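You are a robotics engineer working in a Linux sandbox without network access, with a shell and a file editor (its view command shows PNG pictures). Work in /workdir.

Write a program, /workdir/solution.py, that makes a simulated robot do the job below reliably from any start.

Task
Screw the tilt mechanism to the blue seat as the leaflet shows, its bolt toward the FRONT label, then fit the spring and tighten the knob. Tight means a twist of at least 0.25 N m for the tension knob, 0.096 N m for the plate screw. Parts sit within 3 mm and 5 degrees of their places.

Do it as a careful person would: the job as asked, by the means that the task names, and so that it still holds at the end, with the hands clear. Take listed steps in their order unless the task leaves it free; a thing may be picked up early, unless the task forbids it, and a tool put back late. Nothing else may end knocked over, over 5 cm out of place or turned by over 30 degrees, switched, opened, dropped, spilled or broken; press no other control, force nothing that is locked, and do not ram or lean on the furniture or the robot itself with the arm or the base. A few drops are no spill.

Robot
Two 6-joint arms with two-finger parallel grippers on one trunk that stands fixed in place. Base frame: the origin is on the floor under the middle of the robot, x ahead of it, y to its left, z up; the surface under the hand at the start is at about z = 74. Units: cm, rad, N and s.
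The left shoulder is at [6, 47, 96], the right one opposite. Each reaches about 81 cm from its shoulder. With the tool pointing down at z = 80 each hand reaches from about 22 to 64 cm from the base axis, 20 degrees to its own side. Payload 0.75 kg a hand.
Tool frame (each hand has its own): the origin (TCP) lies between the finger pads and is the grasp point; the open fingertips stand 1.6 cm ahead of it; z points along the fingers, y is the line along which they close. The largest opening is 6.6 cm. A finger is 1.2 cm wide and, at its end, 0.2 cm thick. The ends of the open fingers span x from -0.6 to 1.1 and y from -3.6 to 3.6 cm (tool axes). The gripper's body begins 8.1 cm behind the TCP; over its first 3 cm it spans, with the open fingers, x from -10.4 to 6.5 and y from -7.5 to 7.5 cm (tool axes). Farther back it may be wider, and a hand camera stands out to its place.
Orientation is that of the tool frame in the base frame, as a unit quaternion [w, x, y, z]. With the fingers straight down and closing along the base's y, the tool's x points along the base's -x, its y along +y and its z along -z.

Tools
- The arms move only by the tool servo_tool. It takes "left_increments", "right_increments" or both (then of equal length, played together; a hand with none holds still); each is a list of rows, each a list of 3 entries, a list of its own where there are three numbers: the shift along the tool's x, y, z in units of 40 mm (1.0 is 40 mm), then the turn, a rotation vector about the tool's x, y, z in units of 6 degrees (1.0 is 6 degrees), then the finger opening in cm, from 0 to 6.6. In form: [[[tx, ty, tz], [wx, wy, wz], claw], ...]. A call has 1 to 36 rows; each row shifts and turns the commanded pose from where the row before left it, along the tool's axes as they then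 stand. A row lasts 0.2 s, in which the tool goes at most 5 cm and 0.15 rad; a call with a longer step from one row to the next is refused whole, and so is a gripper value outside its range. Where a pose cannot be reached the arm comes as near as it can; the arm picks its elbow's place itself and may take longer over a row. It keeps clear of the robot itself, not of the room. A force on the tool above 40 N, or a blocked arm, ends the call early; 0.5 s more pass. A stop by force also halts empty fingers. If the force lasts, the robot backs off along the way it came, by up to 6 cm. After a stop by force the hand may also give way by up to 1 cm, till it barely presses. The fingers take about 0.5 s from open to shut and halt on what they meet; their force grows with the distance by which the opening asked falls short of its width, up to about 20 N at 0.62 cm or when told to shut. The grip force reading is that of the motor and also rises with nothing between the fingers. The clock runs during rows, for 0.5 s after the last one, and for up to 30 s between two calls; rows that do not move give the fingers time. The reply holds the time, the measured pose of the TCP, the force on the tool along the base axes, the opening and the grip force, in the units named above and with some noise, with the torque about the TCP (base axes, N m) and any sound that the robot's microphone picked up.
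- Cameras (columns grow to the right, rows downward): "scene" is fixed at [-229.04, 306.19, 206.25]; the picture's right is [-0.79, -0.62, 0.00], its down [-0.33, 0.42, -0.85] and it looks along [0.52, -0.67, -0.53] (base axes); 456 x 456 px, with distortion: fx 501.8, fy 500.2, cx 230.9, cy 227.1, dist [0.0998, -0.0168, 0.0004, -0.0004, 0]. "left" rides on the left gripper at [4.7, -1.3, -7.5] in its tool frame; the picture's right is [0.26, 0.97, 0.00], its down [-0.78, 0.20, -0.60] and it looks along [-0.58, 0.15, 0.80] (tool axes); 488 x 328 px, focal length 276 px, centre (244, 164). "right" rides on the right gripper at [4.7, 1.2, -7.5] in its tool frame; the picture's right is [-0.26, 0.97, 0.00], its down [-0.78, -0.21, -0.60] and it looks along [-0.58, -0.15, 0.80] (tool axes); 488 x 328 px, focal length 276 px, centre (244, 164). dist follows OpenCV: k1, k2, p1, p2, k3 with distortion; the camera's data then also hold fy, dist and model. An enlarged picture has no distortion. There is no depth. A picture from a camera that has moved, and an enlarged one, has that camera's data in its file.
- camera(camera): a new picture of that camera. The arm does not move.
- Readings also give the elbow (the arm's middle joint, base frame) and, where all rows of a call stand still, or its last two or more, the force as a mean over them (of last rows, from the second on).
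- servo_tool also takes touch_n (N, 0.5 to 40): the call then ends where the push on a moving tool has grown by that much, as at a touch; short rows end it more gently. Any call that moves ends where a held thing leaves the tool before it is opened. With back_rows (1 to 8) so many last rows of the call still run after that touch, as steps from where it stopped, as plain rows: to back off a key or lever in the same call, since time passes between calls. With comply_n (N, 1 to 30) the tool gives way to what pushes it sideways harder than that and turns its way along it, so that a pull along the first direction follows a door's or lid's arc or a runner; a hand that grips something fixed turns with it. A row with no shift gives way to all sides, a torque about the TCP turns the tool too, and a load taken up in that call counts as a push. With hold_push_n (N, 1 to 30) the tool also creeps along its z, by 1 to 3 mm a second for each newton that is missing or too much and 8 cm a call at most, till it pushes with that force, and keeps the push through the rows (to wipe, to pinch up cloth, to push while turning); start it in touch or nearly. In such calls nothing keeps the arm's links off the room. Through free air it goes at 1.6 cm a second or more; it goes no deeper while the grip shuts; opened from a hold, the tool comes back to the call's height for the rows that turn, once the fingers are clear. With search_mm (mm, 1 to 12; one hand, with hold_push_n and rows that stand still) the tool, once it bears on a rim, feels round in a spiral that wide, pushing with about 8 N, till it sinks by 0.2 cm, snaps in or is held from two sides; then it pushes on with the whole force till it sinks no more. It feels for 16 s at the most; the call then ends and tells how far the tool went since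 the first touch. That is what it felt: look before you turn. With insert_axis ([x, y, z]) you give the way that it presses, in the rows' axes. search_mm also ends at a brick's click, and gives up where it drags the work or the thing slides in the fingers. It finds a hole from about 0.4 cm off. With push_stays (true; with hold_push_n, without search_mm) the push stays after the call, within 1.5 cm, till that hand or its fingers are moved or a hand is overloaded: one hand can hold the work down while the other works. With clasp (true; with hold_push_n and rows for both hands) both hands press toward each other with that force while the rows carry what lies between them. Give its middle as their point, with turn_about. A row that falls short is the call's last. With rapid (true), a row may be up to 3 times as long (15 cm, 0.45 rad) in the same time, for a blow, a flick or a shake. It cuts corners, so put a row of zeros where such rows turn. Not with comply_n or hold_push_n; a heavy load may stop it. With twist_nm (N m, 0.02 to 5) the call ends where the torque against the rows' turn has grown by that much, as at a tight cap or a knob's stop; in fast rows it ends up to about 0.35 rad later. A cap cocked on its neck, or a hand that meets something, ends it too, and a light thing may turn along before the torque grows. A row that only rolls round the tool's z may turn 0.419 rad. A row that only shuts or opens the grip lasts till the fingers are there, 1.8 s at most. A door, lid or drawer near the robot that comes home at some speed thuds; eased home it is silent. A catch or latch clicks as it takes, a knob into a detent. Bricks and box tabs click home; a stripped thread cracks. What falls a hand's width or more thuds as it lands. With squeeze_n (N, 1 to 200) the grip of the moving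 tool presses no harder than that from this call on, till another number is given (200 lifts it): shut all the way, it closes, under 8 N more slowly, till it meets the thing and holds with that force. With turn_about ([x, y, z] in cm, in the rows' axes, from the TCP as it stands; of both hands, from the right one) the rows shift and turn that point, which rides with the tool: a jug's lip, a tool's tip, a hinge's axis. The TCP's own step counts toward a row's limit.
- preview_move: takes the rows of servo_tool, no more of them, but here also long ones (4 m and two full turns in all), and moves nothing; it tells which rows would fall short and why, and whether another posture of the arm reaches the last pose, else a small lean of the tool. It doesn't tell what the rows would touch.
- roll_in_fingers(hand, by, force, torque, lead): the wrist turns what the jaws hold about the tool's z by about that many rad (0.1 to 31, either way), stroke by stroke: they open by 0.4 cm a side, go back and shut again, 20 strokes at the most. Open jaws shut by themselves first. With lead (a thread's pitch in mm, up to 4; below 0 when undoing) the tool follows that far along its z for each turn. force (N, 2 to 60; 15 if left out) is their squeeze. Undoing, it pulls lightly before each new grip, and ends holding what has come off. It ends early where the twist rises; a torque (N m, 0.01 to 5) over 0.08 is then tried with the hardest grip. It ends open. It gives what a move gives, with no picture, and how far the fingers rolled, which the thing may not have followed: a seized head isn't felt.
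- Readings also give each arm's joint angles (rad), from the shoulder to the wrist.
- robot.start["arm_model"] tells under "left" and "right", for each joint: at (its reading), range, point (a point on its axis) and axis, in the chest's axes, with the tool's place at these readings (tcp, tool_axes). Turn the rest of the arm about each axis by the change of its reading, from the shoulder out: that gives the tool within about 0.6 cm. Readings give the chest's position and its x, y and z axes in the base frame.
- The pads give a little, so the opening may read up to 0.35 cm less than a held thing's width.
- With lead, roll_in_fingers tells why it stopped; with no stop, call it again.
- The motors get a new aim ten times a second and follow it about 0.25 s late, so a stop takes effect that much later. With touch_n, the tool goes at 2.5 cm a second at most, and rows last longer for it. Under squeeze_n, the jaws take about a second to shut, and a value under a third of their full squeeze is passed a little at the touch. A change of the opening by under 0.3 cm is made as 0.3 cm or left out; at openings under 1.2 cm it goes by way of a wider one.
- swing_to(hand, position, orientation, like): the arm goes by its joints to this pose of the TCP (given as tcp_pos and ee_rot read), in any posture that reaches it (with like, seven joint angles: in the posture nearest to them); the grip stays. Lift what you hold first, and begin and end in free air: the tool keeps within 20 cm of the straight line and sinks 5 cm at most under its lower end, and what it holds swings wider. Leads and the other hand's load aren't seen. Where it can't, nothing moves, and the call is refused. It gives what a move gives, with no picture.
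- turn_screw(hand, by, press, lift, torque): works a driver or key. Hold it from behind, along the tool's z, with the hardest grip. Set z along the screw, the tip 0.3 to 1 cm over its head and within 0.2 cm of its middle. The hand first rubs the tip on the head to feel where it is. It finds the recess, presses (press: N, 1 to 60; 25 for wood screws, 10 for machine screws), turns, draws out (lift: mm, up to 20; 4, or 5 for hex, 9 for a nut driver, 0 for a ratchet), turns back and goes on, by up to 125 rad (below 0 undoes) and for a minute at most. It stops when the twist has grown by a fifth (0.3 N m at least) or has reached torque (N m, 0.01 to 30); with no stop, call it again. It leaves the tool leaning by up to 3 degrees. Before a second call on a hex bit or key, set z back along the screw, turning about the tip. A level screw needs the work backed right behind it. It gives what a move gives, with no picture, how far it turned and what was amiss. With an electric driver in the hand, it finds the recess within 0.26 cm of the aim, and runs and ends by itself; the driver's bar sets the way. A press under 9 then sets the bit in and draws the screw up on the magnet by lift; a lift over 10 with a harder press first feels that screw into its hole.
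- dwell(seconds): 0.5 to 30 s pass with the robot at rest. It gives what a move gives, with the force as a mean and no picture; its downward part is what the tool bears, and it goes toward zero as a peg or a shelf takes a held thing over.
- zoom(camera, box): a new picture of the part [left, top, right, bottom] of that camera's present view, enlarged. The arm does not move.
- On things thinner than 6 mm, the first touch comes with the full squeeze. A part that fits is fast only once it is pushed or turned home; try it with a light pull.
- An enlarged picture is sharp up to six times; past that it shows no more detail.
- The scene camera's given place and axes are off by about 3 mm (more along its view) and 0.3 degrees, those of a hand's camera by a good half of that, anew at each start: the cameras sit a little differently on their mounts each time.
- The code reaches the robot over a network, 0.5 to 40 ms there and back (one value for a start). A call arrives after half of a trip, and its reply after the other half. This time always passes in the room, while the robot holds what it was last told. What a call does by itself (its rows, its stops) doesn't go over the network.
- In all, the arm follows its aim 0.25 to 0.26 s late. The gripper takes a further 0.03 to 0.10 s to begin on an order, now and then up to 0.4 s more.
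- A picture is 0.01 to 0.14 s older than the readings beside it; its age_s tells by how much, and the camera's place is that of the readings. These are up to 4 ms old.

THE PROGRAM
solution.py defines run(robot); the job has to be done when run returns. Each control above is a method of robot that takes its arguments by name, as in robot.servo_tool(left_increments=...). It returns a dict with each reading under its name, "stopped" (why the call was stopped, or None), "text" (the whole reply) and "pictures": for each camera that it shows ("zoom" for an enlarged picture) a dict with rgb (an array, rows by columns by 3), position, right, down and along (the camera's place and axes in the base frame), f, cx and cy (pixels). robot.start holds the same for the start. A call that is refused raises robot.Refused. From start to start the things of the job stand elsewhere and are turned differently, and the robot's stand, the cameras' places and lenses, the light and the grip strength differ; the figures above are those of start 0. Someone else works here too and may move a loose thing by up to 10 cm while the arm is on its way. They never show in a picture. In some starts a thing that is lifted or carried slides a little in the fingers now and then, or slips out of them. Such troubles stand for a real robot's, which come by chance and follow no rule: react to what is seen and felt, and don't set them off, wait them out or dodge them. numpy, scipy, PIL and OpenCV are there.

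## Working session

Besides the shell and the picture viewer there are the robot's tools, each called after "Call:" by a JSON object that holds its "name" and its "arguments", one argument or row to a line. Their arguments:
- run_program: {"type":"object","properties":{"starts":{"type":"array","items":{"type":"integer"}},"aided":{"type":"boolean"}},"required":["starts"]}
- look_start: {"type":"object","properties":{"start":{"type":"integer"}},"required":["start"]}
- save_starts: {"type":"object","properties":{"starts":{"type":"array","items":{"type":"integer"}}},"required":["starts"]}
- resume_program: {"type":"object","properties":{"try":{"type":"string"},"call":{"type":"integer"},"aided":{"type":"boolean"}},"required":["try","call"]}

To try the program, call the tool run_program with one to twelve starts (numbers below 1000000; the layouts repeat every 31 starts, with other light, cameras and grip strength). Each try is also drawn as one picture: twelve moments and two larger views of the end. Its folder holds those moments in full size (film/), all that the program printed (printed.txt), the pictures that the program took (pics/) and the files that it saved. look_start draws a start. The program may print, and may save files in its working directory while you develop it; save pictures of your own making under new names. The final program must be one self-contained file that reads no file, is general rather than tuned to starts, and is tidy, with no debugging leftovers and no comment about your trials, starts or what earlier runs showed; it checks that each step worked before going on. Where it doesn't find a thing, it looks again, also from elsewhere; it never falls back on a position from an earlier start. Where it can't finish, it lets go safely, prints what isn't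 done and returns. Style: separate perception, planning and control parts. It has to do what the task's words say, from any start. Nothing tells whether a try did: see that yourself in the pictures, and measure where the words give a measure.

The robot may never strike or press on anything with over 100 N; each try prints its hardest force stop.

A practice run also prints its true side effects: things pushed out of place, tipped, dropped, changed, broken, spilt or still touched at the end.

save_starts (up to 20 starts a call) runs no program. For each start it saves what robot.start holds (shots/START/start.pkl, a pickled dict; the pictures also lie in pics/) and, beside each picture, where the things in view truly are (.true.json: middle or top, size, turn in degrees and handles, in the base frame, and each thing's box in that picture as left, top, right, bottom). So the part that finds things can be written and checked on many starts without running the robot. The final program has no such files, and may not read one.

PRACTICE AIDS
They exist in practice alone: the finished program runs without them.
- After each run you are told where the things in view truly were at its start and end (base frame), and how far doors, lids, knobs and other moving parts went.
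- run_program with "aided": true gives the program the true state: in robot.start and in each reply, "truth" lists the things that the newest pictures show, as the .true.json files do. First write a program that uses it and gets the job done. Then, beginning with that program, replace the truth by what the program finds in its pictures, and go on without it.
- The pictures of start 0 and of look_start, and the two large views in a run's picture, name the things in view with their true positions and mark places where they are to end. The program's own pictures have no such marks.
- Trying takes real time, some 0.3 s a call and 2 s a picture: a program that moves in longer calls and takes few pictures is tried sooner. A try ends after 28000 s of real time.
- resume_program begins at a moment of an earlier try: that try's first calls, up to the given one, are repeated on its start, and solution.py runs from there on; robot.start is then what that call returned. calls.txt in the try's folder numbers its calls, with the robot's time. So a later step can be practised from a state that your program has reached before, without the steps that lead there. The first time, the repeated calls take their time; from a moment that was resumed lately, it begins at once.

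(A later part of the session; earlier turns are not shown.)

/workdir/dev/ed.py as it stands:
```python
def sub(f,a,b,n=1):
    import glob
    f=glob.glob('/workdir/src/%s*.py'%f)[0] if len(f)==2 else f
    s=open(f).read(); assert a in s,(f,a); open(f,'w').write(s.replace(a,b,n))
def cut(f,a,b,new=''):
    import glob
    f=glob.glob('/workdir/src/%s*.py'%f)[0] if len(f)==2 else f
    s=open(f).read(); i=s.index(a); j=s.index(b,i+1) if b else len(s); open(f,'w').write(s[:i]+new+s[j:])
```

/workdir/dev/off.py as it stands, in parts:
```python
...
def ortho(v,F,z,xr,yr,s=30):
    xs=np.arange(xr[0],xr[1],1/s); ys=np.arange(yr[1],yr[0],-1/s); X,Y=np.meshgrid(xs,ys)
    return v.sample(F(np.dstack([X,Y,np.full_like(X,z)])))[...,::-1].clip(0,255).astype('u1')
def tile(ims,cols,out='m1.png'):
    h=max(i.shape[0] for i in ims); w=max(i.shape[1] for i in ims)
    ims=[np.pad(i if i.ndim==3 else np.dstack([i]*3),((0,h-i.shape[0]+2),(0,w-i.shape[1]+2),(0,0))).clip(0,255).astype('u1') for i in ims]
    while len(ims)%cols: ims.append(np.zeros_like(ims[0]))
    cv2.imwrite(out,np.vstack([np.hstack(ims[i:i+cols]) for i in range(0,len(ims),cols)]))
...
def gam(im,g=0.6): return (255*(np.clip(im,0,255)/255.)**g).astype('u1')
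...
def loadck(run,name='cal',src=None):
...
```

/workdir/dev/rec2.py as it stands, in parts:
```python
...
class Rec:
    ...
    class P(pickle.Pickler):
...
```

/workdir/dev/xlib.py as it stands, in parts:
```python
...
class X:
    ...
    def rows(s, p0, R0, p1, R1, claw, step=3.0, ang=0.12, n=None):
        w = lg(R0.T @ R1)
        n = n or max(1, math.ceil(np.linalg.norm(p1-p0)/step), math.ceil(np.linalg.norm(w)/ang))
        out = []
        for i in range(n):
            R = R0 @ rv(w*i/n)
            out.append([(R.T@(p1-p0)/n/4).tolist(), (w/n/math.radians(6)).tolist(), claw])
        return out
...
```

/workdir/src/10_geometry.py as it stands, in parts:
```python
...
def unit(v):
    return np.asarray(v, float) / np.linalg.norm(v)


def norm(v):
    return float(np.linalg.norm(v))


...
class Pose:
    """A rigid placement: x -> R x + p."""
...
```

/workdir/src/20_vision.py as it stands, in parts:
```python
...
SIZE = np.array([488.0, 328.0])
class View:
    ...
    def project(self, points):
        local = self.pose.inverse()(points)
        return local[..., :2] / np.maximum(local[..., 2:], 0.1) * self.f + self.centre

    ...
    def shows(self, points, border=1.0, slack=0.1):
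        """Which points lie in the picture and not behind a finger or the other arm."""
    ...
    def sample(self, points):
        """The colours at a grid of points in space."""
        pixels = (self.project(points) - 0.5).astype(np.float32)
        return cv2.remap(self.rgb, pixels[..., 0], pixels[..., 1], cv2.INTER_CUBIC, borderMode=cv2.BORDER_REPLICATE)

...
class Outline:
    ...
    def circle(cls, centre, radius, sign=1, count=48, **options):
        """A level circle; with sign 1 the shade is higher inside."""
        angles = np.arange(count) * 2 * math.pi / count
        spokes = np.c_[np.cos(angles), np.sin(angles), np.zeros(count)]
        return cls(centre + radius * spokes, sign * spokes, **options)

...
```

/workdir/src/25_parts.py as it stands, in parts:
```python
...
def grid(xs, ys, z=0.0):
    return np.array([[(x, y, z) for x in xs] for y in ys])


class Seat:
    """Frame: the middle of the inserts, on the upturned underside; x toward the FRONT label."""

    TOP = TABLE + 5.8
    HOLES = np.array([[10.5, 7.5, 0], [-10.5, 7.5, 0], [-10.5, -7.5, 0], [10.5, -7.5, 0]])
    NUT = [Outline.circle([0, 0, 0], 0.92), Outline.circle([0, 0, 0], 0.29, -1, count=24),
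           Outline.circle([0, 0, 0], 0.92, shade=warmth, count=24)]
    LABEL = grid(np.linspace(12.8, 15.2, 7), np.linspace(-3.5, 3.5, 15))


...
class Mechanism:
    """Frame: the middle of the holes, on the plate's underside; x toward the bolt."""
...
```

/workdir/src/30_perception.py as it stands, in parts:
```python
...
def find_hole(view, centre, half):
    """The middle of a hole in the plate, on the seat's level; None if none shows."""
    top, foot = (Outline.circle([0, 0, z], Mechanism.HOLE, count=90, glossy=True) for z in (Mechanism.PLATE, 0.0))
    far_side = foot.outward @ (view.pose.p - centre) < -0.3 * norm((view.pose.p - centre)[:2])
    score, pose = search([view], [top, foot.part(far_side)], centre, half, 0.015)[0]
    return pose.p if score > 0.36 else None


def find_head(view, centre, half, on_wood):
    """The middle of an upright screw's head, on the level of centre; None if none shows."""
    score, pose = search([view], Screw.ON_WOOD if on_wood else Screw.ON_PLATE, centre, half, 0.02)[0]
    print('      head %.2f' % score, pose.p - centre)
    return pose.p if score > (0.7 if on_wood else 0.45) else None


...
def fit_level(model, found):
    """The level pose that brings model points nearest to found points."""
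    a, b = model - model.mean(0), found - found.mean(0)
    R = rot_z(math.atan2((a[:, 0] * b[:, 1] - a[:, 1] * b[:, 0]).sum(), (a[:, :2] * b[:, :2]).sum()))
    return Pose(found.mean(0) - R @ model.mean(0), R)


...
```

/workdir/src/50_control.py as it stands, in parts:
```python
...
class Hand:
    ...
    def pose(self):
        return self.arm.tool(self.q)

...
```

```bash
cd /workdir && cat tab2.py | head -30; python tab2.py | cut -c1-220; cat dev/off.py; cat t22.py | head -50; cat t35.py; ls runs | tail -20; df -h . | tail -1
```

```text
import json,pickle
for s in range(34):
    t=json.load(open(f'shots/{s}/pics/000_scene.true.json'))['things']
    d=pickle.load(open(f'shots/{s}/start.pkl','rb'))
    g={x['name']:x for x in t}
    def f(n):
        x=g.get(n)
        return '%5.1f %5.1f %4d'%(x['centre'][0],x['centre'][1],x['yaw']) if x else ' '*16
    print('%2d'%s,'|'.join(f(n) for n in ['blue typist seat','tilt mechanism','tension spring','tension knob','screw block','electric cross screwdriver','leaflet']), [x['now'] for x in t if 'way bar' in x['name']], g['blue typist seat']['size'], set(g)-{'blue typist seat','tilt mechanism','tension spring','tension knob','screw block','electric cross screwdriver','leaflet','plate screw','cross screwdriver','tool block','electric cross screwdriver shaft'}-{k for k in g if 'way bar' in k})
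 0  47.0   3.5  -90| 47.9  42.5 -103|                | 41.6 -31.6  -64| 32.9 -28.9  -84| 53.2 -35.9 -114|                 [0.5] [36.0, 38.0, 5.8] set()
 1  60.9   6.3  -92| 54.2  43.3  -78| 52.6 -24.7 -123| 51.4 -33.5  -80| 42.2 -23.7  -80| 63.4 -35.3  -79|                 [0.5] [36.0, 38.0, 5.8] set()
 2  52.2   5.0   93| 53.1  44.4  -20| 49.4 -20.3  -72| 43.7 -30.5  -48| 33.9 -26.8  -93| 63.5 -34.6  -89|                 [0.5] [36.0, 38.0, 5.8] set()
 3  56.9   4.7  -90| 55.3  44.5    8| 57.0 -18.2  -67| 61.0 -26.9  -73| 44.3 -28.6  -88| 74.5 -33.5  -72|                 [0.5] [36.0, 38.0, 5.8] set()
 4  45.4   1.0  -89| 43.5  37.0  -83| 40.5 -26.6  -73| 39.0 -35.8  -82| 26.7 -27.7  -78| 50.1 -34.8 -127|                 [0.5] [36.0, 38.0, 5.8] set()
 5  46.4   5.0  -91| 47.5  38.5  -96| 47.2 -16.9   78| 35.9 -35.6  -99|                | 56.6 -32.3  -98|                 [0.5] [36.0, 38.0, 5.8] set()
 6  50.8   4.8  -89| 52.9  41.7  -98| 50.5 -23.8 -104| 47.9 -33.3 -115| 34.1 -24.3  -91| 65.2 -31.0  -61|                 [0.5] [36.0, 38.0, 5.8] set()
 7  50.7   5.0  -94| 47.8  43.4 -103| 47.3 -17.9   22| 43.3 -29.0  -97| 31.8 -23.6 -107| 57.8 -32.0 -103|                 [0.5] [36.0, 38.0, 5.8] set()
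 8  41.3  -1.5  -93| 46.1  38.0  -72| 37.7 -23.9  -92| 37.1 -34.1   41| 26.6 -33.6  -78| 46.6 -41.3  -93| 77.0   3.8  -94 [0.5] [36.0, 38.0, 5.8] set()
 9  49.0   4.3  -95| 42.6  39.8  -93| 40.1 -22.6  -92| 42.0 -35.6  -94| 29.9 -27.0  -88| 52.8 -34.0 -103|                 [0.5] [36.0, 38.0, 5.8] set()
10  52.8   0.0  -90| 58.6  37.8  -89| 48.1 -24.0  -89| 46.4 -35.4  -99| 36.2 -28.0 -103| 57.8 -36.0 -125|                 [0.5] [36.0, 38.0, 5.8] set()
11  42.5   0.9  -89| 42.6  37.6  -80| 42.8 -20.6  -96| 37.1 -38.1  -93| 28.0 -33.2  -94| 57.9 -33.7  -93| 74.9 -12.3  -92 [0.5] [36.0, 38.0, 5.8] set()
12  46.4   2.3  -92| 45.5  37.2  -86| 38.7 -21.8  -93| 39.8 -32.4 -102| 31.3 -29.7  -83| 56.1 -34.7  -72|                 [0.5] [36.0, 38.0, 5.8] set()
13  52.8   0.7  -86| 55.2  38.3 -101| 50.5 -31.0 -112| 46.8 -38.8  -57| 37.0 -31.5 -104| 65.4 -35.1  -80|                 [0.5] [36.0, 38.0, 5.8] set()
14  52.8   2.0  -89| 50.5  40.3  -94| 40.7 -20.5  111| 45.9 -32.6  -81| 34.1 -25.8  -91| 59.2 -32.2  -89|                 [0.5] [36.0, 38.0, 5.8] set()
15  48.5   3.4  -94| 43.2  41.1  -79| 38.9 -25.4   91| 42.7 -35.9  -84| 33.2 -29.0  -93| 56.0 -34.9 -100|                 [0.5] [36.0, 38.0, 5.8] set()
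16  42.4   4.2  -95| 42.3  39.7  -94| 33.5 -25.5  109| 35.3 -36.0  -17|                | 49.0 -36.8  -98|                 [0.5] [36.0, 38.0, 5.8] set()
17  50.3   4.7  -85| 45.1  42.1  -95| 46.4 -26.5  -86| 47.3 -36.1  -67|                | 58.0 -34.4 -102|                 [0.5] [36.0, 38.0, 5.8] set()
18  49.4   6.2  -92| 48.1  43.6  -94| 41.7 -19.0 -112| 38.3 -33.2   80| 29.8 -27.2  -83| 53.3 -31.6 -118|                 [0.5] [36.0, 38.0, 5.8] set()
19  57.7   4.4  -85| 64.0  40.3  -82| 50.5 -25.8  -64| 60.6 -25.2 -128| 43.4 -31.8  -83| 72.4 -33.2 -115|                 [0.5] [36.0, 38.0, 5.8] set()
20  46.1  -0.4  -92| 48.2  37.9  -73| 41.1 -27.0 -112| 40.8 -36.1  -89| 32.1 -29.2  -72| 53.0 -35.6 -126|                 [0.5] [36.0, 38.0, 5.8] set()
21  47.7   3.7  -94| 46.6  40.4  -85| 51.2 -21.6  -99| 42.3 -28.3   -7| 31.2 -29.2  -82| 63.5 -31.7 -110|                 [0.5] [36.0, 38.0, 5.8] set()
22  42.8  -1.5  -96| 48.8  36.5 -111| 32.2 -26.6 -133| 33.2 -36.2 -166| 25.2 -31.5  -93| 45.9 -40.2 -122|                 [0.5] [36.0, 38.0, 5.8] set()
23  48.7   3.2  -90| 54.5  40.8  -94|                | 42.3 -36.6  123| 30.8 -26.0 -101| 67.3 -31.3  -62|                 [0.5] [36.0, 38.0, 5.8] set()
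24  47.9   5.2  -86| 51.3  41.7  -92| 41.0 -24.4 -107| 39.1 -34.5   20| 30.7 -30.4  -92| 51.7 -34.3 -106|                 [0.5] [36.0, 38.0, 5.8] set()
25  57.1   0.2  -90| 57.8  36.0  -85|                | 48.7 -38.1  103| 35.4 -27.7  -81| 60.7 -38.0 -105|                 [0.5] [36.0, 38.0, 5.8] set()
26  47.7   3.4  -90| 43.6  42.2  -75|                | 41.3 -33.3  -97| 32.7 -29.3  -80| 60.0 -33.7 -123|                 [0.5] [36.0, 38.0, 5.8] set()
27  52.5   4.2  -89| 51.3  40.2 -100| 38.8 -18.0  -86|                | 37.1 -30.0  -74| 64.2 -33.7 -112|                 [0.5] [36.0, 38.0, 5.8] set()
28  41.7   5.9  -88| 39.3  39.1  -93| 35.3 -19.9 -123| 38.9 -27.5  -76|                | 50.4 -29.6  -78| 75.6  12.6  -91 [0.5] [36.0, 38.0, 5.8] set()
29  57.8   6.2  -89| 62.6  42.6  -94| 48.7 -24.7  -83| 55.4 -28.6   82| 40.1 -30.7 -101| 69.7 -29.7 -112|                 [0.5] [36.0, 38.0, 5.8] set()
30  48.5   4.8  -96| 45.8  42.6  -96| 40.2 -22.1 -112| 45.4 -30.0 -149| 32.1 -25.8 -106| 57.8 -36.2  -81|                 [0.5] [36.0, 38.0, 5.8] set()
31  47.0   3.5  -90| 47.9  42.5 -103| 50.9 -18.2 -159| 41.6 -31.6  -64| 32.8 -28.9  -84| 53.1 -35.9 -114|                 [0.5] [36.0, 38.0, 5.8] set()
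32  60.9   6.4  -92| 54.2  43.3  -78| 52.6 -24.7 -123| 51.4 -33.5  -80| 42.2 -23.6  -80| 63.4 -35.2  -79|                 [0.5] [36.0, 38.0, 5.8] set()
33  52.2   5.0   93| 53.1  44.4  -20| 49.4 -20.3  -72| 43.7 -30.5  -48| 33.9 -26.8  -93| 63.5 -34.6  -89|                 [0.5] [36.0, 38.0, 5.8] set()
import glob,sys
for f_ in sorted(glob.glob('/workdir/src/[1-6]*.py')): exec(compile(open(f_).read(),f_,'exec'))
exec(open('/workdir/dev/rec2.py').read())
def load(run,cal=None):
    L=pickle.load(open(run+'/log.pkl','rb')); st=L[0][2]
    A={h:Arm(h,st) for h in ('left','right')}
    if cal:
        for h in A: A[h].calibrate(cal[h])
    last=st; out={}; prev=st
    for i,(n,kw,o) in enumerate(L):
        if 'left_tcp_pos' in o and n not in ('camera','zoom'): prev=last; last=o
        if n in('camera','zoom') and kw['camera']!='scene':
            h=kw['camera']; pic=list(o['pictures'].values())[0]
            v=View(A[h],A[h].joints_of(last),last[h+'_finger_gap'],pic); v.reply=o; v.last=last; v.prev=prev; v.i=i; v.pic=pic; out[i]=v
    return out,L,A
def tri(obs):
    A=np.zeros((3,3)); b=np.zeros(3)
    for v,uv in obs:
        d=unit(v.rays(uv)); M=np.eye(3)-np.outer(d,d); A+=M; b+=M@v.pose.p
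    P=np.linalg.solve(A,b); return P,[round(norm(v.project(P)-uv),1) for v,uv in obs]
def ortho(v,F,z,xr,yr,s=30):
    xs=np.arange(xr[0],xr[1],1/s); ys=np.arange(yr[1],yr[0],-1/s); X,Y=np.meshgrid(xs,ys)
    return v.sample(F(np.dstack([X,Y,np.full_like(X,z)])))[...,::-1].clip(0,255).astype('u1')
def tile(ims,cols,out='m1.png'):
    h=max(i.shape[0] for i in ims); w=max(i.shape[1] for i in ims)
    ims=[np.pad(i if i.ndim==3 else np.dstack([i]*3),((0,h-i.shape[0]+2),(0,w-i.shape[1]+2),(0,0))).clip(0,255).astype('u1') for i in ims]
    while len(ims)%cols: ims.append(np.zeros_like(ims[0]))
    cv2.imwrite(out,np.vstack([np.hstack(ims[i:i+cols]) for i in range(0,len(ims),cols)]))
def bgr(v): return np.ascontiguousarray(v.rgb[...,::-1]).astype('u1')
def gam(im,g=0.6): return (255*(np.clip(im,0,255)/255.)**g).astype('u1')
def loadcal(run):
    c=pickle.load(open(run+'/cal.pkl','rb')); V,L,A=load(run,c); return V,L,A,Pose(*c['seat']),c['n']

class _RB:
    def __init__(s,st): s.start=st; s.base=0; s.Refused=Exception
def loadck(run,name='cal',src=None):
    L=pickle.load(open(run+'/log.pkl','rb')); J=restore(_RB(L[-1][2] if 'left_tcp_pos' in L[-1][2] else L[0][2]),open((src or run)+'/'+name+'.ck','rb').read())
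    A={'left':J.left.arm,'right':J.right.arm}; last=L[0][2]; V={}
    base=0 if 'arm_model' in L[0][2] and L[0][2]['t']==0 else pickle.load(open((src or run)+'/'+name+'.ck','rb'))[0]
    for i,(n,kw,o) in enumerate(L):
        if 'left_tcp_pos' in o and n not in ('camera','zoom'): last=o
        if n in('camera','zoom') and kw['camera']!='scene':
            h=kw['camera']; oh='left' if h=='right' else 'right'; pic=list(o['pictures'].values())[0]
            b=Body(A[oh]); b.opening=last[oh+'_finger_gap']; c,r=b.spheres(A[oh].joints_of(last))
            v=View(A[h],A[h].joints_of(last),last[h+'_finger_gap'],pic,(c[0],r)); v.reply=o; v.last=last; v.i=i+base; V[i+base]=v
    return J,V,{i+base:l for i,l in enumerate(L)}
def draw(v,outlines,pose,s=2):
    im=cv2.resize(gam(bgr(v),0.7),None,fx=s,fy=s,interpolation=cv2.INTER_CUBIC)
    for o in outlines:
        p=o.at(pose,v.pose.p); sh=v.shows(p.points,3,0.25)
        for uv,k in zip(v.project(p.points),sh):
            if abs(uv).max()<2000: cv2.circle(im,tuple((uv*s).astype(int).tolist()),1,(0,255,0) if k else (0,0,255),-1)
    return im
exec(open('dev/off.py').read())
import json
class FakeRobot:
    Refused=Exception
    def __init__(s,st): s.start=st
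def layout(s):
    t=json.load(open(f'shots/{s}/pics/000_scene.true.json'))['things']; g={x['name']:x for x in t}
    B=Bench(FakeRobot(pickle.load(open(f'shots/{s}/start.pkl','rb'))))
    x=g['blue typist seat']; B.set_seat(Pose([*x['centre'][:2],Seat.TOP],rot_z(deg(x['yaw']))))
    x=g['tilt mechanism']; R=rot_z(deg(x['yaw'])); B.note(Mechanism,Pose(np.r_[x['centre'][:2],TABLE]-R@[0,5.3,0],R))
    return B,g
if __name__=='__main__':
  for s in range(31):
    B,g=layout(s); del B.obstacles['unseen on the left']
    M=MechanismStep(B)
    B.link.reading=dict(B.link.reading)
    try:
        grip,over,put=M.choose_grip(); lean=math.degrees(math.acos(-grip.R[2,2]))
        h=B.left; h.body.load=np.c_[grip.inverse()(np.array(Mechanism.SPHERES)[:,:3]),np.array(Mechanism.SPHERES)[:,3]]; h.body.opening=5.6
        del B.obstacles[Mechanism.NAME]
        a=h.arm.solve((B.places[Mechanism]@grip).shifted(2.5*UP),over); t0=time.time()
        r=h.planner.route(a,put,True,('other arm',))
        print(s,B.seat.p[:2],'lean %.0f'%lean,over.round(2),put.round(2),r and len(r),r and [h.arm.tool(q).p.round().tolist() for q in r[1:-1]],'%.1fs'%(time.time()-t0))
    except Failure as f: print(s,B.seat.p[:2],f)
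exec(open('dev/off.py').read())
run,ck,src,hn,lo,hi=sys.argv[1:7]; tip=np.array(eval(sys.argv[7])) if len(sys.argv)>7 else np.zeros(3)
J,V,L=loadck("runs/"+run,ck,"runs/"+src); h=getattr(J,hn)
for i in range(int(lo),int(hi)+1):
    n,kw,o=L[i]
    if 'left_tcp_pos' not in o or n in('camera','zoom'): print(i,n); continue
    q=h.arm.joints_of(o); P=h.arm.tool(q); c=np.delete(kw['like'],2) if kw.get('hand')==hn else None
    print(i,n[:5],o['t'],P(tip).round(2),'q',q.round(2),'c-q',None if c is None else ((c-q)*1000).round().astype(int),'F',o.get(hn+'_mean force',o[hn+'_force']),o[hn+'_finger_gap'],o[hn+'_gripper_force'],(o['stopped'] or '')[20:50],[x[:40] for x in notes(o) if 'heard' in x] or '')
064_start6
065_start6
066_start0
067_start0
068_start0
069_start0
070_start0
071_start0
072_start0
073_start0
074_start0
075_start0
076_start0
077_start1
077_start11
077_start2
077_start20
077_start22
077_start3
078_start2
/dev/vda        252G  3.5G   78G   5% /
```

View /workdir/start0/pics/000_scene.png

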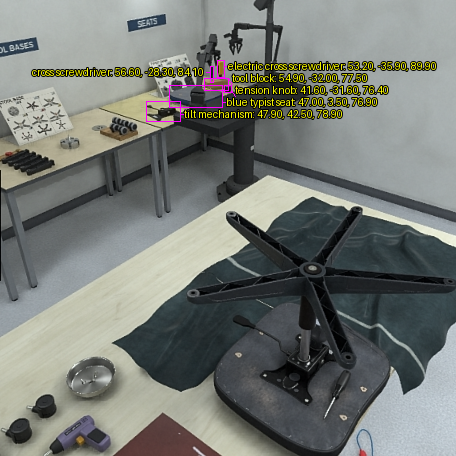

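```bash
cd /workdir && grep -h REFUSED runs/07*/o.txt runs/064*/o.txt | cut -c1-250 | sort | uniq -c | sort -rn | head -40; tail -30 runs/077_start20/o.txt | cut -c1-260
```

```text
      3 #84 REFUSED swing_to it found no way there; nothing moved
      2 #824 REFUSED swing_to it found no way there; nothing moved
      2 #665 REFUSED swing_to it found no way there; nothing moved
      2 #662 REFUSED swing_to it found no way there; nothing moved
      2 #620 REFUSED swing_to it found no way there; nothing moved
      2 #617 REFUSED swing_to it found no way there; nothing moved
      2 #616 REFUSED swing_to it found no way there; nothing moved
      1 #993 REFUSED swing_to it found no way there; nothing moved
      1 #86 REFUSED swing_to it found no way there; nothing moved
      1 #838 REFUSED swing_to it found no way there; nothing moved
      1 #836 REFUSED swing_to it found no way there; nothing moved
      1 #82 REFUSED swing_to it found no way there; nothing moved
      1 #790 REFUSED swing_to it found no way there; nothing moved
      1 #782 REFUSED swing_to it found no way there; nothing moved
      1 #622 REFUSED swing_to it found no way there; nothing moved
      1 #618 REFUSED swing_to it found no way there; nothing moved
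      1 #605 REFUSED swing_to it found no way there; nothing moved
      1 #597 REFUSED swing_to it found no way there; nothing moved
      1 #594 REFUSED swing_to it found no way there; nothing moved
      1 #469 REFUSED swing_to it found no way there; nothing moved
      1 #468 REFUSED swing_to it found no way there; nothing moved
      1 #467 REFUSED swing_to it found no way there; nothing moved
      1 #466 REFUSED swing_to it found no way there; nothing moved
      1 #440 REFUSED swing_to it found no way there; nothing moved
      1 #333 REFUSED swing_to it found no way there; nothing moved
      1 #331 REFUSED swing_to it found no way there; nothing moved
      1 #330 REFUSED swing_to it found no way there; nothing moved
    ~^^
  File "solution.py", line 2262, in <lambda>
    def stages(rb,J): return (('cal',lambda:print(J.calibrate().round(2),J.seat.p)),('mech',lambda:MechanismStep(J).run()),('right',J.survey_tools),('screws',lambda:ScrewStep(J).run()),('driver',lambda:DriverStep(J).run()),('bolt',lambda:J.__dict__.setdefault(
                                                                                                                                                                                                          ~~~~~~~~~~~~~~~~~^^
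  File "solution.py", line 2082, in run
    self.hand_over()
    ~~~~~~~~~~~~~~^^
  File "solution.py", line 2043, in hand_over
    if self.grasp(taker, place, grip, before):
       ~~~~~~~~~~^^^^^^^^^^^^^^^^^^^^^^^^^^^^
  File "solution.py", line 1908, in grasp
    hand.approach(goal, way=way, within=0.08, tries=3)
    ~~~~~~~~~~~~~^^^^^^^^^^^^^^^^^^^^^^^^^^^^^^^^^^^^^
  File "solution.py", line 1334, in approach
    self.aim(q + self.offset(q, sense))
    ~~~~~~~~^^^^^^^^^^^^^^^^^^^^^^^^^^^
  File "solution.py", line 1219, in aim
    self.aim((self.command + command) / 2, splits - 1)
    ~~~~~~~~^^^^^^^^^^^^^^^^^^^^^^^^^^^^^^^^^^^^^^^^^^
  File "solution.py", line 1220, in aim
    return self.aim(command, splits - 1)
           ~~~~~~~~^^^^^^^^^^^^^^^^^^^^^
  File "solution.py", line 1219, in aim
    self.aim((self.command + command) / 2, splits - 1)
    ~~~~~~~~^^^^^^^^^^^^^^^^^^^^^^^^^^^^^^^^^^^^^^^^^^
  File "solution.py", line 1218, in aim
    raise Failure(f"{self.name} hand: {refusal}")
<run_path>.Failure: left hand: it found no way there; nothing moved

#617 real 459 s, 618 calls
```

```bash
cd /workdir && grep -v shove runs/077_start3/o.txt | cut -c1-200 | head -70
```

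```text
#84 REFUSED swing_to it found no way there; nothing moved
#99 [0.36 0.57 0.53 0.62 0.23 0.41 3.02 0.51 0.53 0.62 0.81 2.93 0.26 0.18 0.19 0.12 0.4  0.54 0.32 0.22 0.51 0.38 0.29 0.24] [56.185  4.639 79.8  ]
#100 checkpoint cal call 100 t 117.9 cpu 11
#129 gap 5.58 [ 0.082 -0.016  0.048] [ 0.171 -0.079  0.016]
#135 lies [ 0.135 -0.079 -0.046] 0.018611285937445654
#150 residual [[-0.05, -0.02], [-0.04, -0.03], [0.01, -0.02], [0.08, 0.07]] [ 0.037  0.443 -0.   ] 0.012995778587064022
#150 MISS 0.5678460185587618
#150 plan [ 0.45  -0.053 -0.168] [0.   0.   0.   0.   0.   0.04 0.   0.   0.44 0.   0.   0.   0.   0.01 0.   0.  ] 8 [('left', np.float64(0.4))]
#178 pushed left [ 0.409 -0.23  -0.883] [ 0.011 -1.     0.   ] 0.58 of 0.45 [ 0.006 -0.564  0.     0.     0.    -0.011]
#196 residual [[-0.01, -0.05], [-0.02, 0.03], [-0.0, -0.0], [0.03, 0.03]] [ 0.081 -0.222 -0.   ] 0.0023892786295991453
#196 MISS 0.26264166623445656
#196 plan [-0.221 -0.083 -0.031] [0.   0.   0.   0.   0.02 0.   0.   0.   0.   0.   0.   0.15 0.   0.   0.   0.09] 11 [('right', np.float64(1.2))]
#220 pushed right [ 0.406  0.235 -0.883] [-0.001  1.     0.   ] 0.18 of 0.16 [-0.     0.177  0.     0.     0.     0.004]
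#243 residual [[0.0, 0.0], [-0.02, 0.03], [0.05, -0.03], [-0.03, -0.01]] [ 0.19   0.033 -0.   ] 0.010027389114783958
#243 MISS 0.31411268576612456
#243 plan [ 0.037 -0.198 -0.129] [0.   0.   0.   0.   0.05 0.11 0.   0.   0.   0.   0.   0.   0.   0.05 0.   0.  ] 5 []
#243 plan [ 0.037 -0.198 -0.129] [0.   0.   0.   0.   0.12 0.   0.   0.   0.11 0.   0.   0.   0.   0.   0.   0.11] 15 [('right', np.float64(1.2))]
#275 pushed right [ 0.451  0.458 -0.766] [-0.713  0.701  0.   ] 0.12 of 0.13 [-0.073  0.072  0.     0.     0.    -0.006]
#295 residual [[-0.03, 0.1], [0.0, -0.05], [0.03, -0.06], [-0.01, 0.01]] [ 0.188  0.064 -0.   ] 0.009079496710100887
#319 residual [[-0.18, 0.07], [-0.02, -0.03], [0.04, -0.04], [0.15, 0.0]] [0.262 0.11  0.   ] 0.013366071511556221
#346 residual [[-0.01, -0.0], [-0.03, -0.03], [0.0, 0.03], [0.04, 0.0]] [0.098 0.061 0.   ] 0.01063840538427585
#346 MISS 0.25260224469988635
#346 plan [ 0.066 -0.107 -0.137] [0.   0.   0.   0.   0.   0.1  0.   0.   0.06 0.   0.   0.   0.   0.01 0.   0.  ] 5 []
#346 plan [ 0.066 -0.107 -0.137] [0.   0.   0.   0.   0.02 0.   0.   0.   0.15 0.   0.   0.   0.   0.   0.   0.13] 15 [('right', np.float64(1.2))]
#378 pushed right [ 0.45   0.459 -0.766] [-0.713  0.701  0.   ] 0.12 of 0.15 [-0.072  0.071  0.     0.     0.    -0.006]
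#398 residual [[-0.0, 0.05], [-0.06, -0.06], [0.06, 0.01], [0.01, 0.01]] [0.142 0.196 0.   ] 0.010524106188493088
#398 MISS 0.37320288310732397
#398 plan [ 0.201 -0.152 -0.136] [0.   0.   0.   0.   0.   0.1  0.   0.   0.15 0.   0.   0.   0.   0.07 0.   0.  ] 5 []
#398 plan [ 0.201 -0.152 -0.136] [0.   0.   0.   0.   0.1  0.   0.   0.   0.25 0.   0.   0.   0.   0.   0.   0.07] 8 [('left', np.float64(0.4))]
#419 pushed left [ 0.409 -0.231 -0.883] [ 0.009 -1.     0.   ] 0.26 of 0.26 [ 0.002 -0.249  0.     0.     0.    -0.005]
#435 residual [[-0.03, 0.12], [0.01, -0.06], [0.04, -0.1], [-0.02, 0.03]] [ 0.223 -0.102  0.   ] 0.0006002658198738242
#457 residual [[-0.02, -0.05], [-0.03, 0.02], [0.01, 0.06], [0.04, -0.03]] [ 0.227 -0.038  0.   ] 0.00652021073852338
#457 MISS 0.30751007204023617
#457 plan [-0.035 -0.232 -0.084] [0.   0.   0.   0.   0.18 0.02 0.   0.   0.   0.   0.   0.   0.   0.   0.   0.05] 4 []
#457 plan [-0.035 -0.232 -0.084] [0.   0.   0.   0.   0.   0.01 0.   0.   0.   0.   0.   0.   0.   0.13 0.   0.18] 15 [('right', np.float64(1.2))]
#495 pushed right [ 0.452  0.457 -0.766] [-0.71   0.704  0.   ] 0.32 of 0.22 [-0.186  0.185  0.     0.     0.    -0.015]
#515 residual [[0.02, -0.03], [-0.06, -0.04], [0.01, 0.06], [0.03, 0.01]] [0.153 0.147 0.   ] 0.0038162097339833334
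#515 MISS 0.2607996430228371
#515 plan [ 0.149 -0.156 -0.049] [0.   0.   0.   0.   0.   0.07 0.   0.   0.06 0.   0.   0.   0.   0.12 0.   0.  ] 13 [('left', np.float64(0.4))]
#544 pushed left [ 0.333 -0.331 -0.883] [-0.706 -0.709  0.   ] 0.11 of 0.13 [-0.069 -0.07   0.     0.     0.     0.004]
#559 residual [[-0.04, 0.12], [-0.01, -0.08], [0.04, -0.05], [0.01, 0.01]] [0.166 0.074 0.   ] 0.0033067168581986106
#582 residual [[0.01, -0.06], [-0.02, -0.01], [-0.02, 0.03], [0.04, 0.04]] [0.16  0.185 0.   ] 0.007454110709427475
#582 MISS 0.338895865202309
#582 plan [ 0.189 -0.167 -0.096] [0.   0.   0.   0.   0.   0.09 0.   0.   0.11 0.   0.   0.   0.   0.11 0.   0.  ] 5 []
#582 plan [ 0.189 -0.167 -0.096] [0.   0.   0.   0.   0.15 0.   0.   0.   0.21 0.   0.   0.   0.   0.   0.   0.03] 8 [('left', np.float64(0.4))]
#609 pushed left [ 0.408 -0.232 -0.883] [ 0.006 -1.     0.   ] 0.26 of 0.21 [ 0.001 -0.257  0.     0.     0.    -0.005]
#620 residual [[-0.03, -0.03], [0.01, -0.01], [0.02, 0.04]] [ 0.162 -0.195  0.   ] -0.0030867449908817957
#620 MISS 0.2923388800104394
#620 plan [-0.196 -0.161  0.04 ] [0.   0.   0.   0.   0.15 0.   0.   0.   0.   0.   0.   0.2  0.   0.01 0.   0.  ] 11 [('right', np.float64(1.2))]
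#654 pushed right [ 0.408  0.233 -0.883] [0.005 1.    0.   ] 0.20 of 0.21 [0.001 0.191 0.    0.    0.    0.004]
#674 residual [[0.0, 0.03], [-0.02, -0.03], [0.01, 0.05], [0.0, -0.04]] [0.253 0.019 0.   ] 0.005328360841009072
#674 MISS 0.31491710954668595
#674 plan [ 0.021 -0.258 -0.069] [0.   0.   0.   0.   0.19 0.04 0.   0.   0.   0.   0.   0.   0.   0.03 0.   0.  ] 4 []
#674 plan [ 0.021 -0.258 -0.069] [0.   0.   0.   0.   0.   0.03 0.   0.   0.   0.   0.   0.   0.   0.17 0.   0.14] 13 [('left', np.float64(0.4))]
#708 pushed left [ 0.333 -0.331 -0.883] [-0.705 -0.71   0.   ] 0.19 of 0.19 [-0.122 -0.122  0.     0.     0.     0.006]
#725 residual [[-0.02, -0.01], [-0.02, 0.01], [0.02, -0.06], [0.01, 0.06]] [ 0.113 -0.084  0.   ] 0.010378855793458985
#725 MISS 0.2750891753190914
#725 plan [-0.079 -0.121 -0.134] [0.   0.   0.   0.   0.   0.04 0.   0.   0.   0.   0.   0.   0.   0.   0.   0.11] 15 [('right', np.float64(1.2))]
#759 pushed right [ 0.451  0.458 -0.766] [-0.713  0.701  0.   ] 0.12 of 0.14 [-0.072  0.071  0.     0.     0.    -0.006]
#780 residual [[0.0, 0.06], [-0.02, -0.05], [0.03, -0.02], [-0.01, 0.01]] [ 0.116 -0.055  0.   ] 0.01195881096259277
#780 MISS 0.28184294367317525
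#780 plan [-0.049 -0.125 -0.154] [0.   0.   0.   0.   0.   0.08 0.   0.   0.   0.   0.   0.   0.   0.   0.   0.07] 5 []
#780 plan [-0.049 -0.125 -0.154] [0.   0.   0.   0.   0.   0.   0.   0.   0.08 0.   0.   0.   0.   0.   0.   0.18] 15 [('right', np.float64(1.2))]
#810 pushed right [ 0.45   0.459 -0.766] [-0.714  0.7    0.   ] 0.20 of 0.22 [-0.121  0.118  0.     0.     0.    -0.01 ]
#831 residual [[0.01, 0.02], [-0.02, -0.05], [0.01, -0.01], [0.01, 0.04]] [0.056 0.138 0.   ] 0.007455905374138316
#831 MISS 0.23579671424358872
#831 plan [ 0.142 -0.062 -0.096] [0.   0.   0.   0.   0.   0.05 0.   0.   0.13 0.   0.   0.   0.   0.01 0.   0.  ] 8 [('left', np.float64(0.4))]
#857 pushed left [ 0.408 -0.232 -0.883] [ 0.006 -1.     0.   ] 0.21 of 0.13 [ 0.001 -0.205  0.     0.     0.    -0.004]
#873 residual [[0.0, 0.02], [-0.05, -0.04], [0.04, -0.02], [0.02, 0.04]] [ 0.121 -0.059  0.   ] 0.004537157689464166
#873 MISS 0.19240928278293226
```

```bash
cd /workdir && for s in 1 2 20 22; do echo == $s; grep 'MISS\|pushed' runs/077_start$s/o.txt | cut -c1-120; done; cat > t50.py <<'E'
exec(open('dev/off.py').read())
ims=[]
for run,lo,hi in (('077_start3',135,300),('077_start22',120,230),('077_start1',120,400),('077_start20',120,300)):
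    J,V,L=loadck('runs/'+run,'cal')
    n=0
    for i,v in V.items():
        if lo<i<hi and v.f>400 and n<12:
            k=np.argmin([norm(v.project(h)-SIZE/2) for h in J.seat(Seat.HOLES)])
            c=J.seat(Seat.HOLES[k])
            im=gam(ortho(v,Pose(c),0,(-0.9,0.9),(-0.9,0.9),70),0.6); 
            s=unit(v.pose.p-c)
            cv2.putText(im,'%d %d %.0f'%(i,k,np.degrees(np.arccos(s[2]))),(2,12),0,0.4,(0,255,255)); ims.append(im); n+=1
    while len(ims)%12: ims.append(ims[0]*0)
tile(ims,12)
E
python t50.py
```

```text
== 1
#152 MISS 7.945392275728062
#172 pushed left [ 0.  0. -1.] [ 0.689 -0.725  0.   ] 3.11 of 3.10 [ 2.074 -2.182  0.     0.     0.    -0.07 ]
#187 MISS 5.910902799087082
#209 pushed left [ 0.383 -0.272 -0.883] [ 0.996 -0.093  0.   ] 3.09 of 3.11 [ 1.83  -0.171  0.     0.     0.     0.19 ]
#226 MISS 4.748575309233941
#245 pushed left [ 0.184 -0.158 -0.97 ] [ 0.759 -0.651  0.   ] 2.75 of 2.77 [ 2.016 -1.73   0.     0.     0.    -0.062]
#263 MISS 1.0741959812625814
#283 pushed left [ 0.17  -0.172 -0.97 ] [ 0.704 -0.711  0.   ] 0.74 of 0.72 [ 0.502 -0.507  0.     0.     0.    -0.017]
#301 MISS 0.06524361922054703
== 2
#156 MISS 6.123428372757446
#179 pushed left [ 0.  0. -1.] [ 0.056 -0.998  0.   ] 3.22 of 3.08 [ 0.174 -3.13   0.     0.     0.     0.064]
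#194 MISS 4.240382997662472
#218 pushed left [ 0.  0. -1.] [0.998 0.069 0.   ] 3.03 of 3.02 [ 3.004  0.207  0.     0.     0.    -0.033]
#233 MISS 1.5752151895115194
#253 pushed left [ 0.  0. -1.] [ 0.064 -0.998  0.   ] 1.02 of 0.98 [ 0.063 -0.989  0.     0.     0.     0.02 ]
#267 MISS 1.037384881654157
#288 pushed left [ 0.135 -0.201 -0.97 ] [0.998 0.069 0.   ] 0.83 of 0.83 [ 0.821  0.057  0.     0.     0.    -0.009]
#303 MISS 0.5796640093846994
#322 pushed left [ 0.  0. -1.] [ 0.756 -0.654  0.   ] 0.32 of 0.34 [ 0.199 -0.172  0.     0.     0.    -0.015]
#336 MISS 0.29019262982136546
#354 pushed left [ 0.  0. -1.] [ 0.049 -0.999  0.   ] 0.12 of 0.14 [ 0.006 -0.12   0.     0.     0.     0.002]
#368 MISS 0.2385597776285736
#383 pushed left [ 0.013 -0.242 -0.97 ] [-0.999 -0.052  0.   ] 0.11 of 0.11 [-0.068 -0.004  0.     0.     0.     0.007]
#399 MISS 0.08686056795445563
== 20
#174 MISS 0.25378036808052906
#190 pushed right [ 0.  0. -1.] [0.023 1.    0.   ] 0.20 of 0.14 [ 0.004  0.18   0.     0.     0.    -0.007]
#208 MISS 0.2329944339524728
#230 pushed right [ 0.  0. -1.] [0.023 1.    0.   ] 0.10 of 0.11 [ 0.002  0.087  0.     0.     0.    -0.003]
#250 MISS 0.13830127118316865
== 22
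#156 MISS 0.19363308560077921
#176 pushed right [ 0.  0. -1.] [0.091 0.996 0.   ] 0.09 of 0.12 [ 0.008  0.083  0.     0.     0.    -0.003]
#195 MISS 0.061808283693234635
```

View /workdir/m1.png

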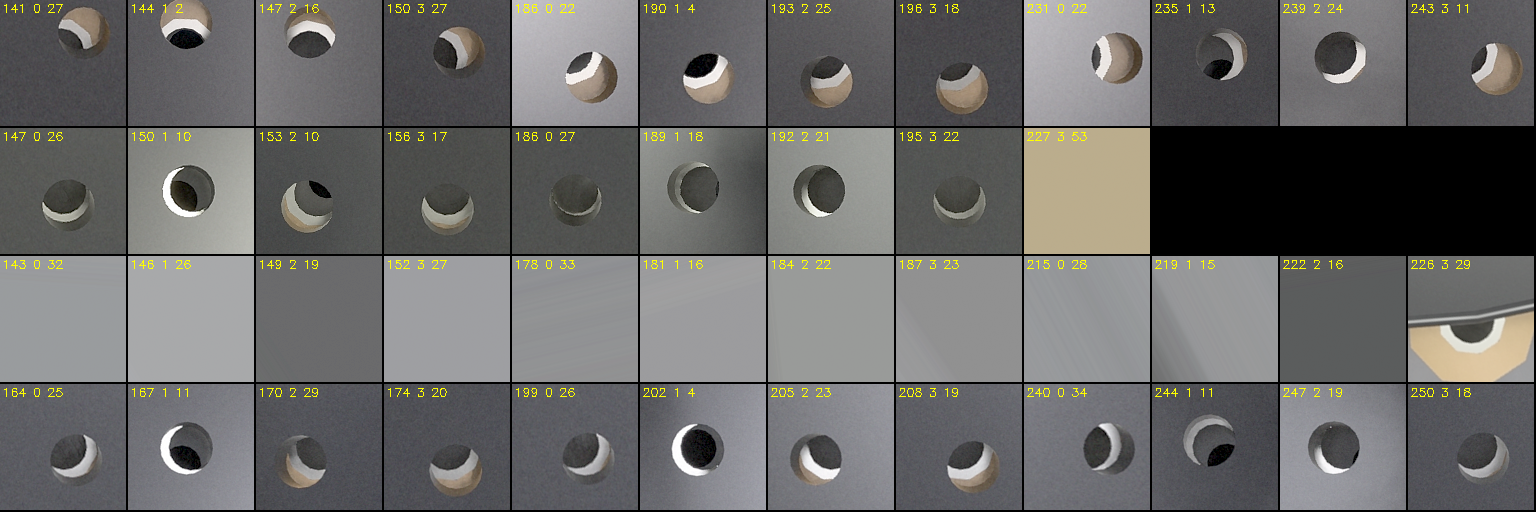

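```bash
cd /workdir && python - <<'E'
exec(open('dev/ed.py').read())
sub('30','def find_head(','''def find_nut_below(view, hole, guess):
    """The middle of the insert that shows through a hole of the plate, near a guess; None if none shows."""
    marks = np.arange(-0.36, 0.37, 0.015)
    points = hole + grid(marks, marks)
    sights = view.pose.p - points
    above = points + sights * Mechanism.PLATE / sights[..., 2:]
    through = np.maximum(*(np.linalg.norm((level - hole)[..., :2], axis=-1) for level in (points, above))) < Mechanism.HOLE - 0.02
    colours = view.sample(points)[through]
    colours -= colours.mean(0)
    centres = (guess + grid(marks, marks)).reshape(-1, 3)
    radii = np.hypot(*(points[through][:, :2] - centres[:, None, :2]).T)
    zones = [(low <= radii) & (radii < high) for low, high in zip(Seat.RINGS, Seat.RINGS[1:])]
    means = [zone.T.astype(np.float32) @ colours / (zone.sum(0)[:, None] + 3) for zone in zones]
    explained = sum(zone.sum(0) * (mean ** 2).sum(1) for zone, mean in zip(zones, means)) / (colours ** 2).sum()
    explained *= ((means[1] - means[0]).mean(1) > 20) & (zones[0].sum(0) > 30)
    print('      nut %.2f' % explained.max())
    return centres[explained > explained.max() - 0.01].mean(0) if explained.max() > 0.55 else None


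def find_head(''')
sub('25','    LABEL = grid','    RINGS = (0.0, 0.29, 0.46, 2.0)   # radii that part an insert\'s dark bore, bright rim and brown flange\n    LABEL = grid')
E
cat > t51.py <<'E'
exec(open('dev/off.py').read())
import builtins
for run,lo,hi in (('077_start3',135,900),('077_start22',120,200),('077_start1',260,302),('077_start20',120,252),('077_start2',300,400)):
    J,V,L=loadck('runs/'+run,'cal'); rows=[]; print(run)
    for i,v in V.items():
        if lo<i<hi and v.f>400:
            k=np.argmin([norm(v.project(h)-SIZE/2) for h in J.seat(Seat.HOLES)])
            c=J.seat(Seat.HOLES[k]); h=find_hole(v,c,1.0)
            if h is None: continue
            sc=[]; print=lambda *a: sc.append(a[0].split()[-1]); t0=time.time(); n=find_nut_below(v,h,c); print=builtins.print
            if k==0: rows=[]
            rows.append((k,h,n,sc[0]))
            if k==3 and len(rows)==4:
                ok=[r for r in rows if r[2] is not None]
                if len(ok)<2: print(i,[r[3] for r in rows]); continue
                M=Seat.HOLES[[r[0] for r in ok]]; F=J.seat(M)+[r[1]-r[2] for r in ok]; P=fit_level(M,F); A=fit_level(Seat.HOLES,np.array([r[1] for r in rows]))
                print(i,[r[3] for r in rows],'rel',(P.p-J.seat.p)[:2],'%.4f'%(P.yaw-J.seat.yaw),'res %.3f'%np.abs(P(M)-F).max(),'abs',(A.p-J.seat.p)[:2],'%.4f'%(A.yaw-J.seat.yaw),'miss %.2f'%np.linalg.norm(P(Seat.HOLES)-J.seat(Seat.HOLES),axis=1).max(), '%.2fs'%(time.time()-t0))
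E
python t51.py
```

```text
077_start3
150 ['0.77', '0.79', '0.73', '0.84'] rel [0.137 0.28 ] 0.0101 res 0.014 abs [0.034 0.442] 0.0132 miss 0.43 0.11s
196 ['0.79', '0.83', '0.82', '0.86'] rel [ 0.174 -0.311] 0.0005 res 0.008 abs [ 0.083 -0.221] 0.0025 miss 0.36 0.13s
243 ['0.78', '0.74', '0.86', '0.75'] rel [ 0.27  -0.079] 0.0121 res 0.020 abs [0.191 0.034] 0.0103 miss 0.43 0.14s
295 ['0.84', '0.71', '0.80', '0.80'] rel [ 0.246 -0.002] 0.0107 res 0.013 abs [0.184 0.067] 0.0093 miss 0.37 0.12s
319 ['0.82', '0.79', '0.81', '0.79'] rel [0.247 0.   ] 0.0101 res 0.021 abs [0.262 0.109] 0.0129 miss 0.36 0.13s
346 ['0.79', '0.79', '0.83', '0.79'] rel [ 0.249 -0.009] 0.0103 res 0.014 abs [0.094 0.06 ] 0.0106 miss 0.37 0.12s
398 ['0.80', '0.78', '0.86', '0.79'] rel [0.234 0.076] 0.0108 res 0.010 abs [0.142 0.195] 0.0106 miss 0.38 0.19s
435 ['0.80', '0.77', '0.80', '0.86'] rel [ 0.292 -0.161] 0.0044 res 0.008 abs [ 0.218 -0.105] 0.0005 miss 0.39 0.10s
457 ['0.80', '0.83', '0.86', '0.77'] rel [ 0.298 -0.156] 0.0041 res 0.010 abs [ 0.229 -0.034] 0.0061 miss 0.39 0.13s
515 ['0.80', '0.80', '0.79', '0.84'] rel [0.23  0.037] 0.0030 res 0.008 abs [0.161 0.154] 0.0036 miss 0.27 0.12s
559 ['0.85', '0.76', '0.81', '0.86'] rel [0.206 0.022] 0.0043 res 0.010 abs [0.173 0.075] 0.0032 miss 0.26 0.10s
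582 ['0.82', '0.79', '0.75', '0.84'] rel [0.199 0.013] 0.0042 res 0.018 abs [0.158 0.184] 0.0072 miss 0.25 0.11s
674 ['0.79', '0.81', '0.77', '0.78'] rel [ 0.294 -0.056] 0.0070 res 0.008 abs [0.251 0.022] 0.0056 miss 0.38 0.14s
725 ['0.80', '0.70', '0.79', '0.82'] rel [ 0.214 -0.122] 0.0124 res 0.008 abs [ 0.116 -0.083] 0.0102 miss 0.41 0.13s
780 ['0.85', '0.67', '0.81', '0.79'] rel [ 0.206 -0.092] 0.0118 res 0.016 abs [ 0.116 -0.053] 0.0120 miss 0.38 0.12s
831 ['0.81', '0.75', '0.64', '0.87'] rel [0.18  0.058] 0.0116 res 0.096 abs [0.056 0.135] 0.0075 miss 0.33 0.11s
873 ['0.82', '0.82', '0.78', '0.80'] rel [ 0.212 -0.18 ] 0.0053 res 0.009 abs [ 0.12 -0.06] 0.0044 miss 0.35 0.15s
077_start22
156 ['0.67', '0.72', '0.71', '0.76'] rel [-0.032 -0.079] 0.0040 res 0.013 abs [-0.045 -0.109] 0.0064 miss 0.13 0.12s
195 ['0.42', '0.43', '0.67', '0.64'] rel [-0.02  -0.077] 0.0028 res 0.085 abs [-0.019  0.   ] 0.0036 miss 0.11 0.12s
077_start1
301 ['0.55', '0.71', '0.71', '0.79'] rel [-0.066  0.069] -0.0043 res 0.117 abs [-0.034  0.023] -0.0020 miss 0.15 0.13s
077_start20
174 ['0.80', '0.66', '0.78', '0.81'] rel [ 0.024 -0.116] 0.0088 res 0.013 abs [ 0.023 -0.139] 0.0107 miss 0.22 0.12s
208 ['0.82', '0.75', '0.79', '0.75'] rel [ 0.024 -0.099] 0.0089 res 0.011 abs [ 0.03  -0.109] 0.0111 miss 0.20 0.12s
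250 ['0.83', '0.60', '0.70', '0.76'] rel [-0.013 -0.033] 0.0099 res 0.106 abs [ 0.041 -0.015] 0.0078 miss 0.16 0.12s
077_start2
336 ['0.77', '0.74', '0.73', '0.59'] rel [0.064 0.155] -0.0076 res 0.093 abs [0.056 0.15 ] -0.0102 miss 0.26 0.11s
368 ['0.76', '0.63', '0.22', '0.78'] rel [0.045 0.059] -0.0060 res 0.014 abs [0.135 0.052] -0.0077 miss 0.15 0.13s
399 ['0.64', '0.54', '0.70', '0.81'] rel [-0.026  0.178] -0.0023 res 0.084 abs [0.045 0.064] -0.0010 miss 0.20 0.12s
```

```bash
cd /workdir && cat > t52.py <<'E'
exec(open('dev/off.py').read())
import builtins
ims=[]
for run,lo,hi in (('077_start3',811,832),('077_start22',180,200),('077_start1',285,302),('077_start20',232,252),('077_start2',325,400)):
    J,V,L=loadck('runs/'+run,'cal')
    for i,v in V.items():
        if lo<i<hi and v.f>400:
            k=np.argmin([norm(v.project(h)-SIZE/2) for h in J.seat(Seat.HOLES)])
            c=J.seat(Seat.HOLES[k]); h=find_hole(v,c,1.0)
            if h is None: continue
            sc=[]; print=lambda *a: sc.append(a[0].split()[-1]); t0=time.time(); n=find_nut_below(v,h,c); print=builtins.print
            s=150; im=np.ascontiguousarray(gam(ortho(v,Pose(h),0,(-0.6,0.6),(-0.6,0.6),s),0.6))
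            def circ(p,r,col):
                for a in np.arange(0,6.28,0.2): cv2.circle(im,(int((p[0]-h[0]+0.6+r*np.cos(a))*s),int((0.6-(p[1]-h[1])+r*np.sin(a))*s)),0,col,-1)
            circ(h,0.367,(0,255,255))
            if n is not None: circ(n,0.29,(0,0,255))
            cv2.putText(im,'%d %d %s'%(i,k,sc[0]),(2,12),0,0.4,(0,255,255)); ims.append(im)
tile(ims,8)
E
python t52.py
```

```text
(no output)
```

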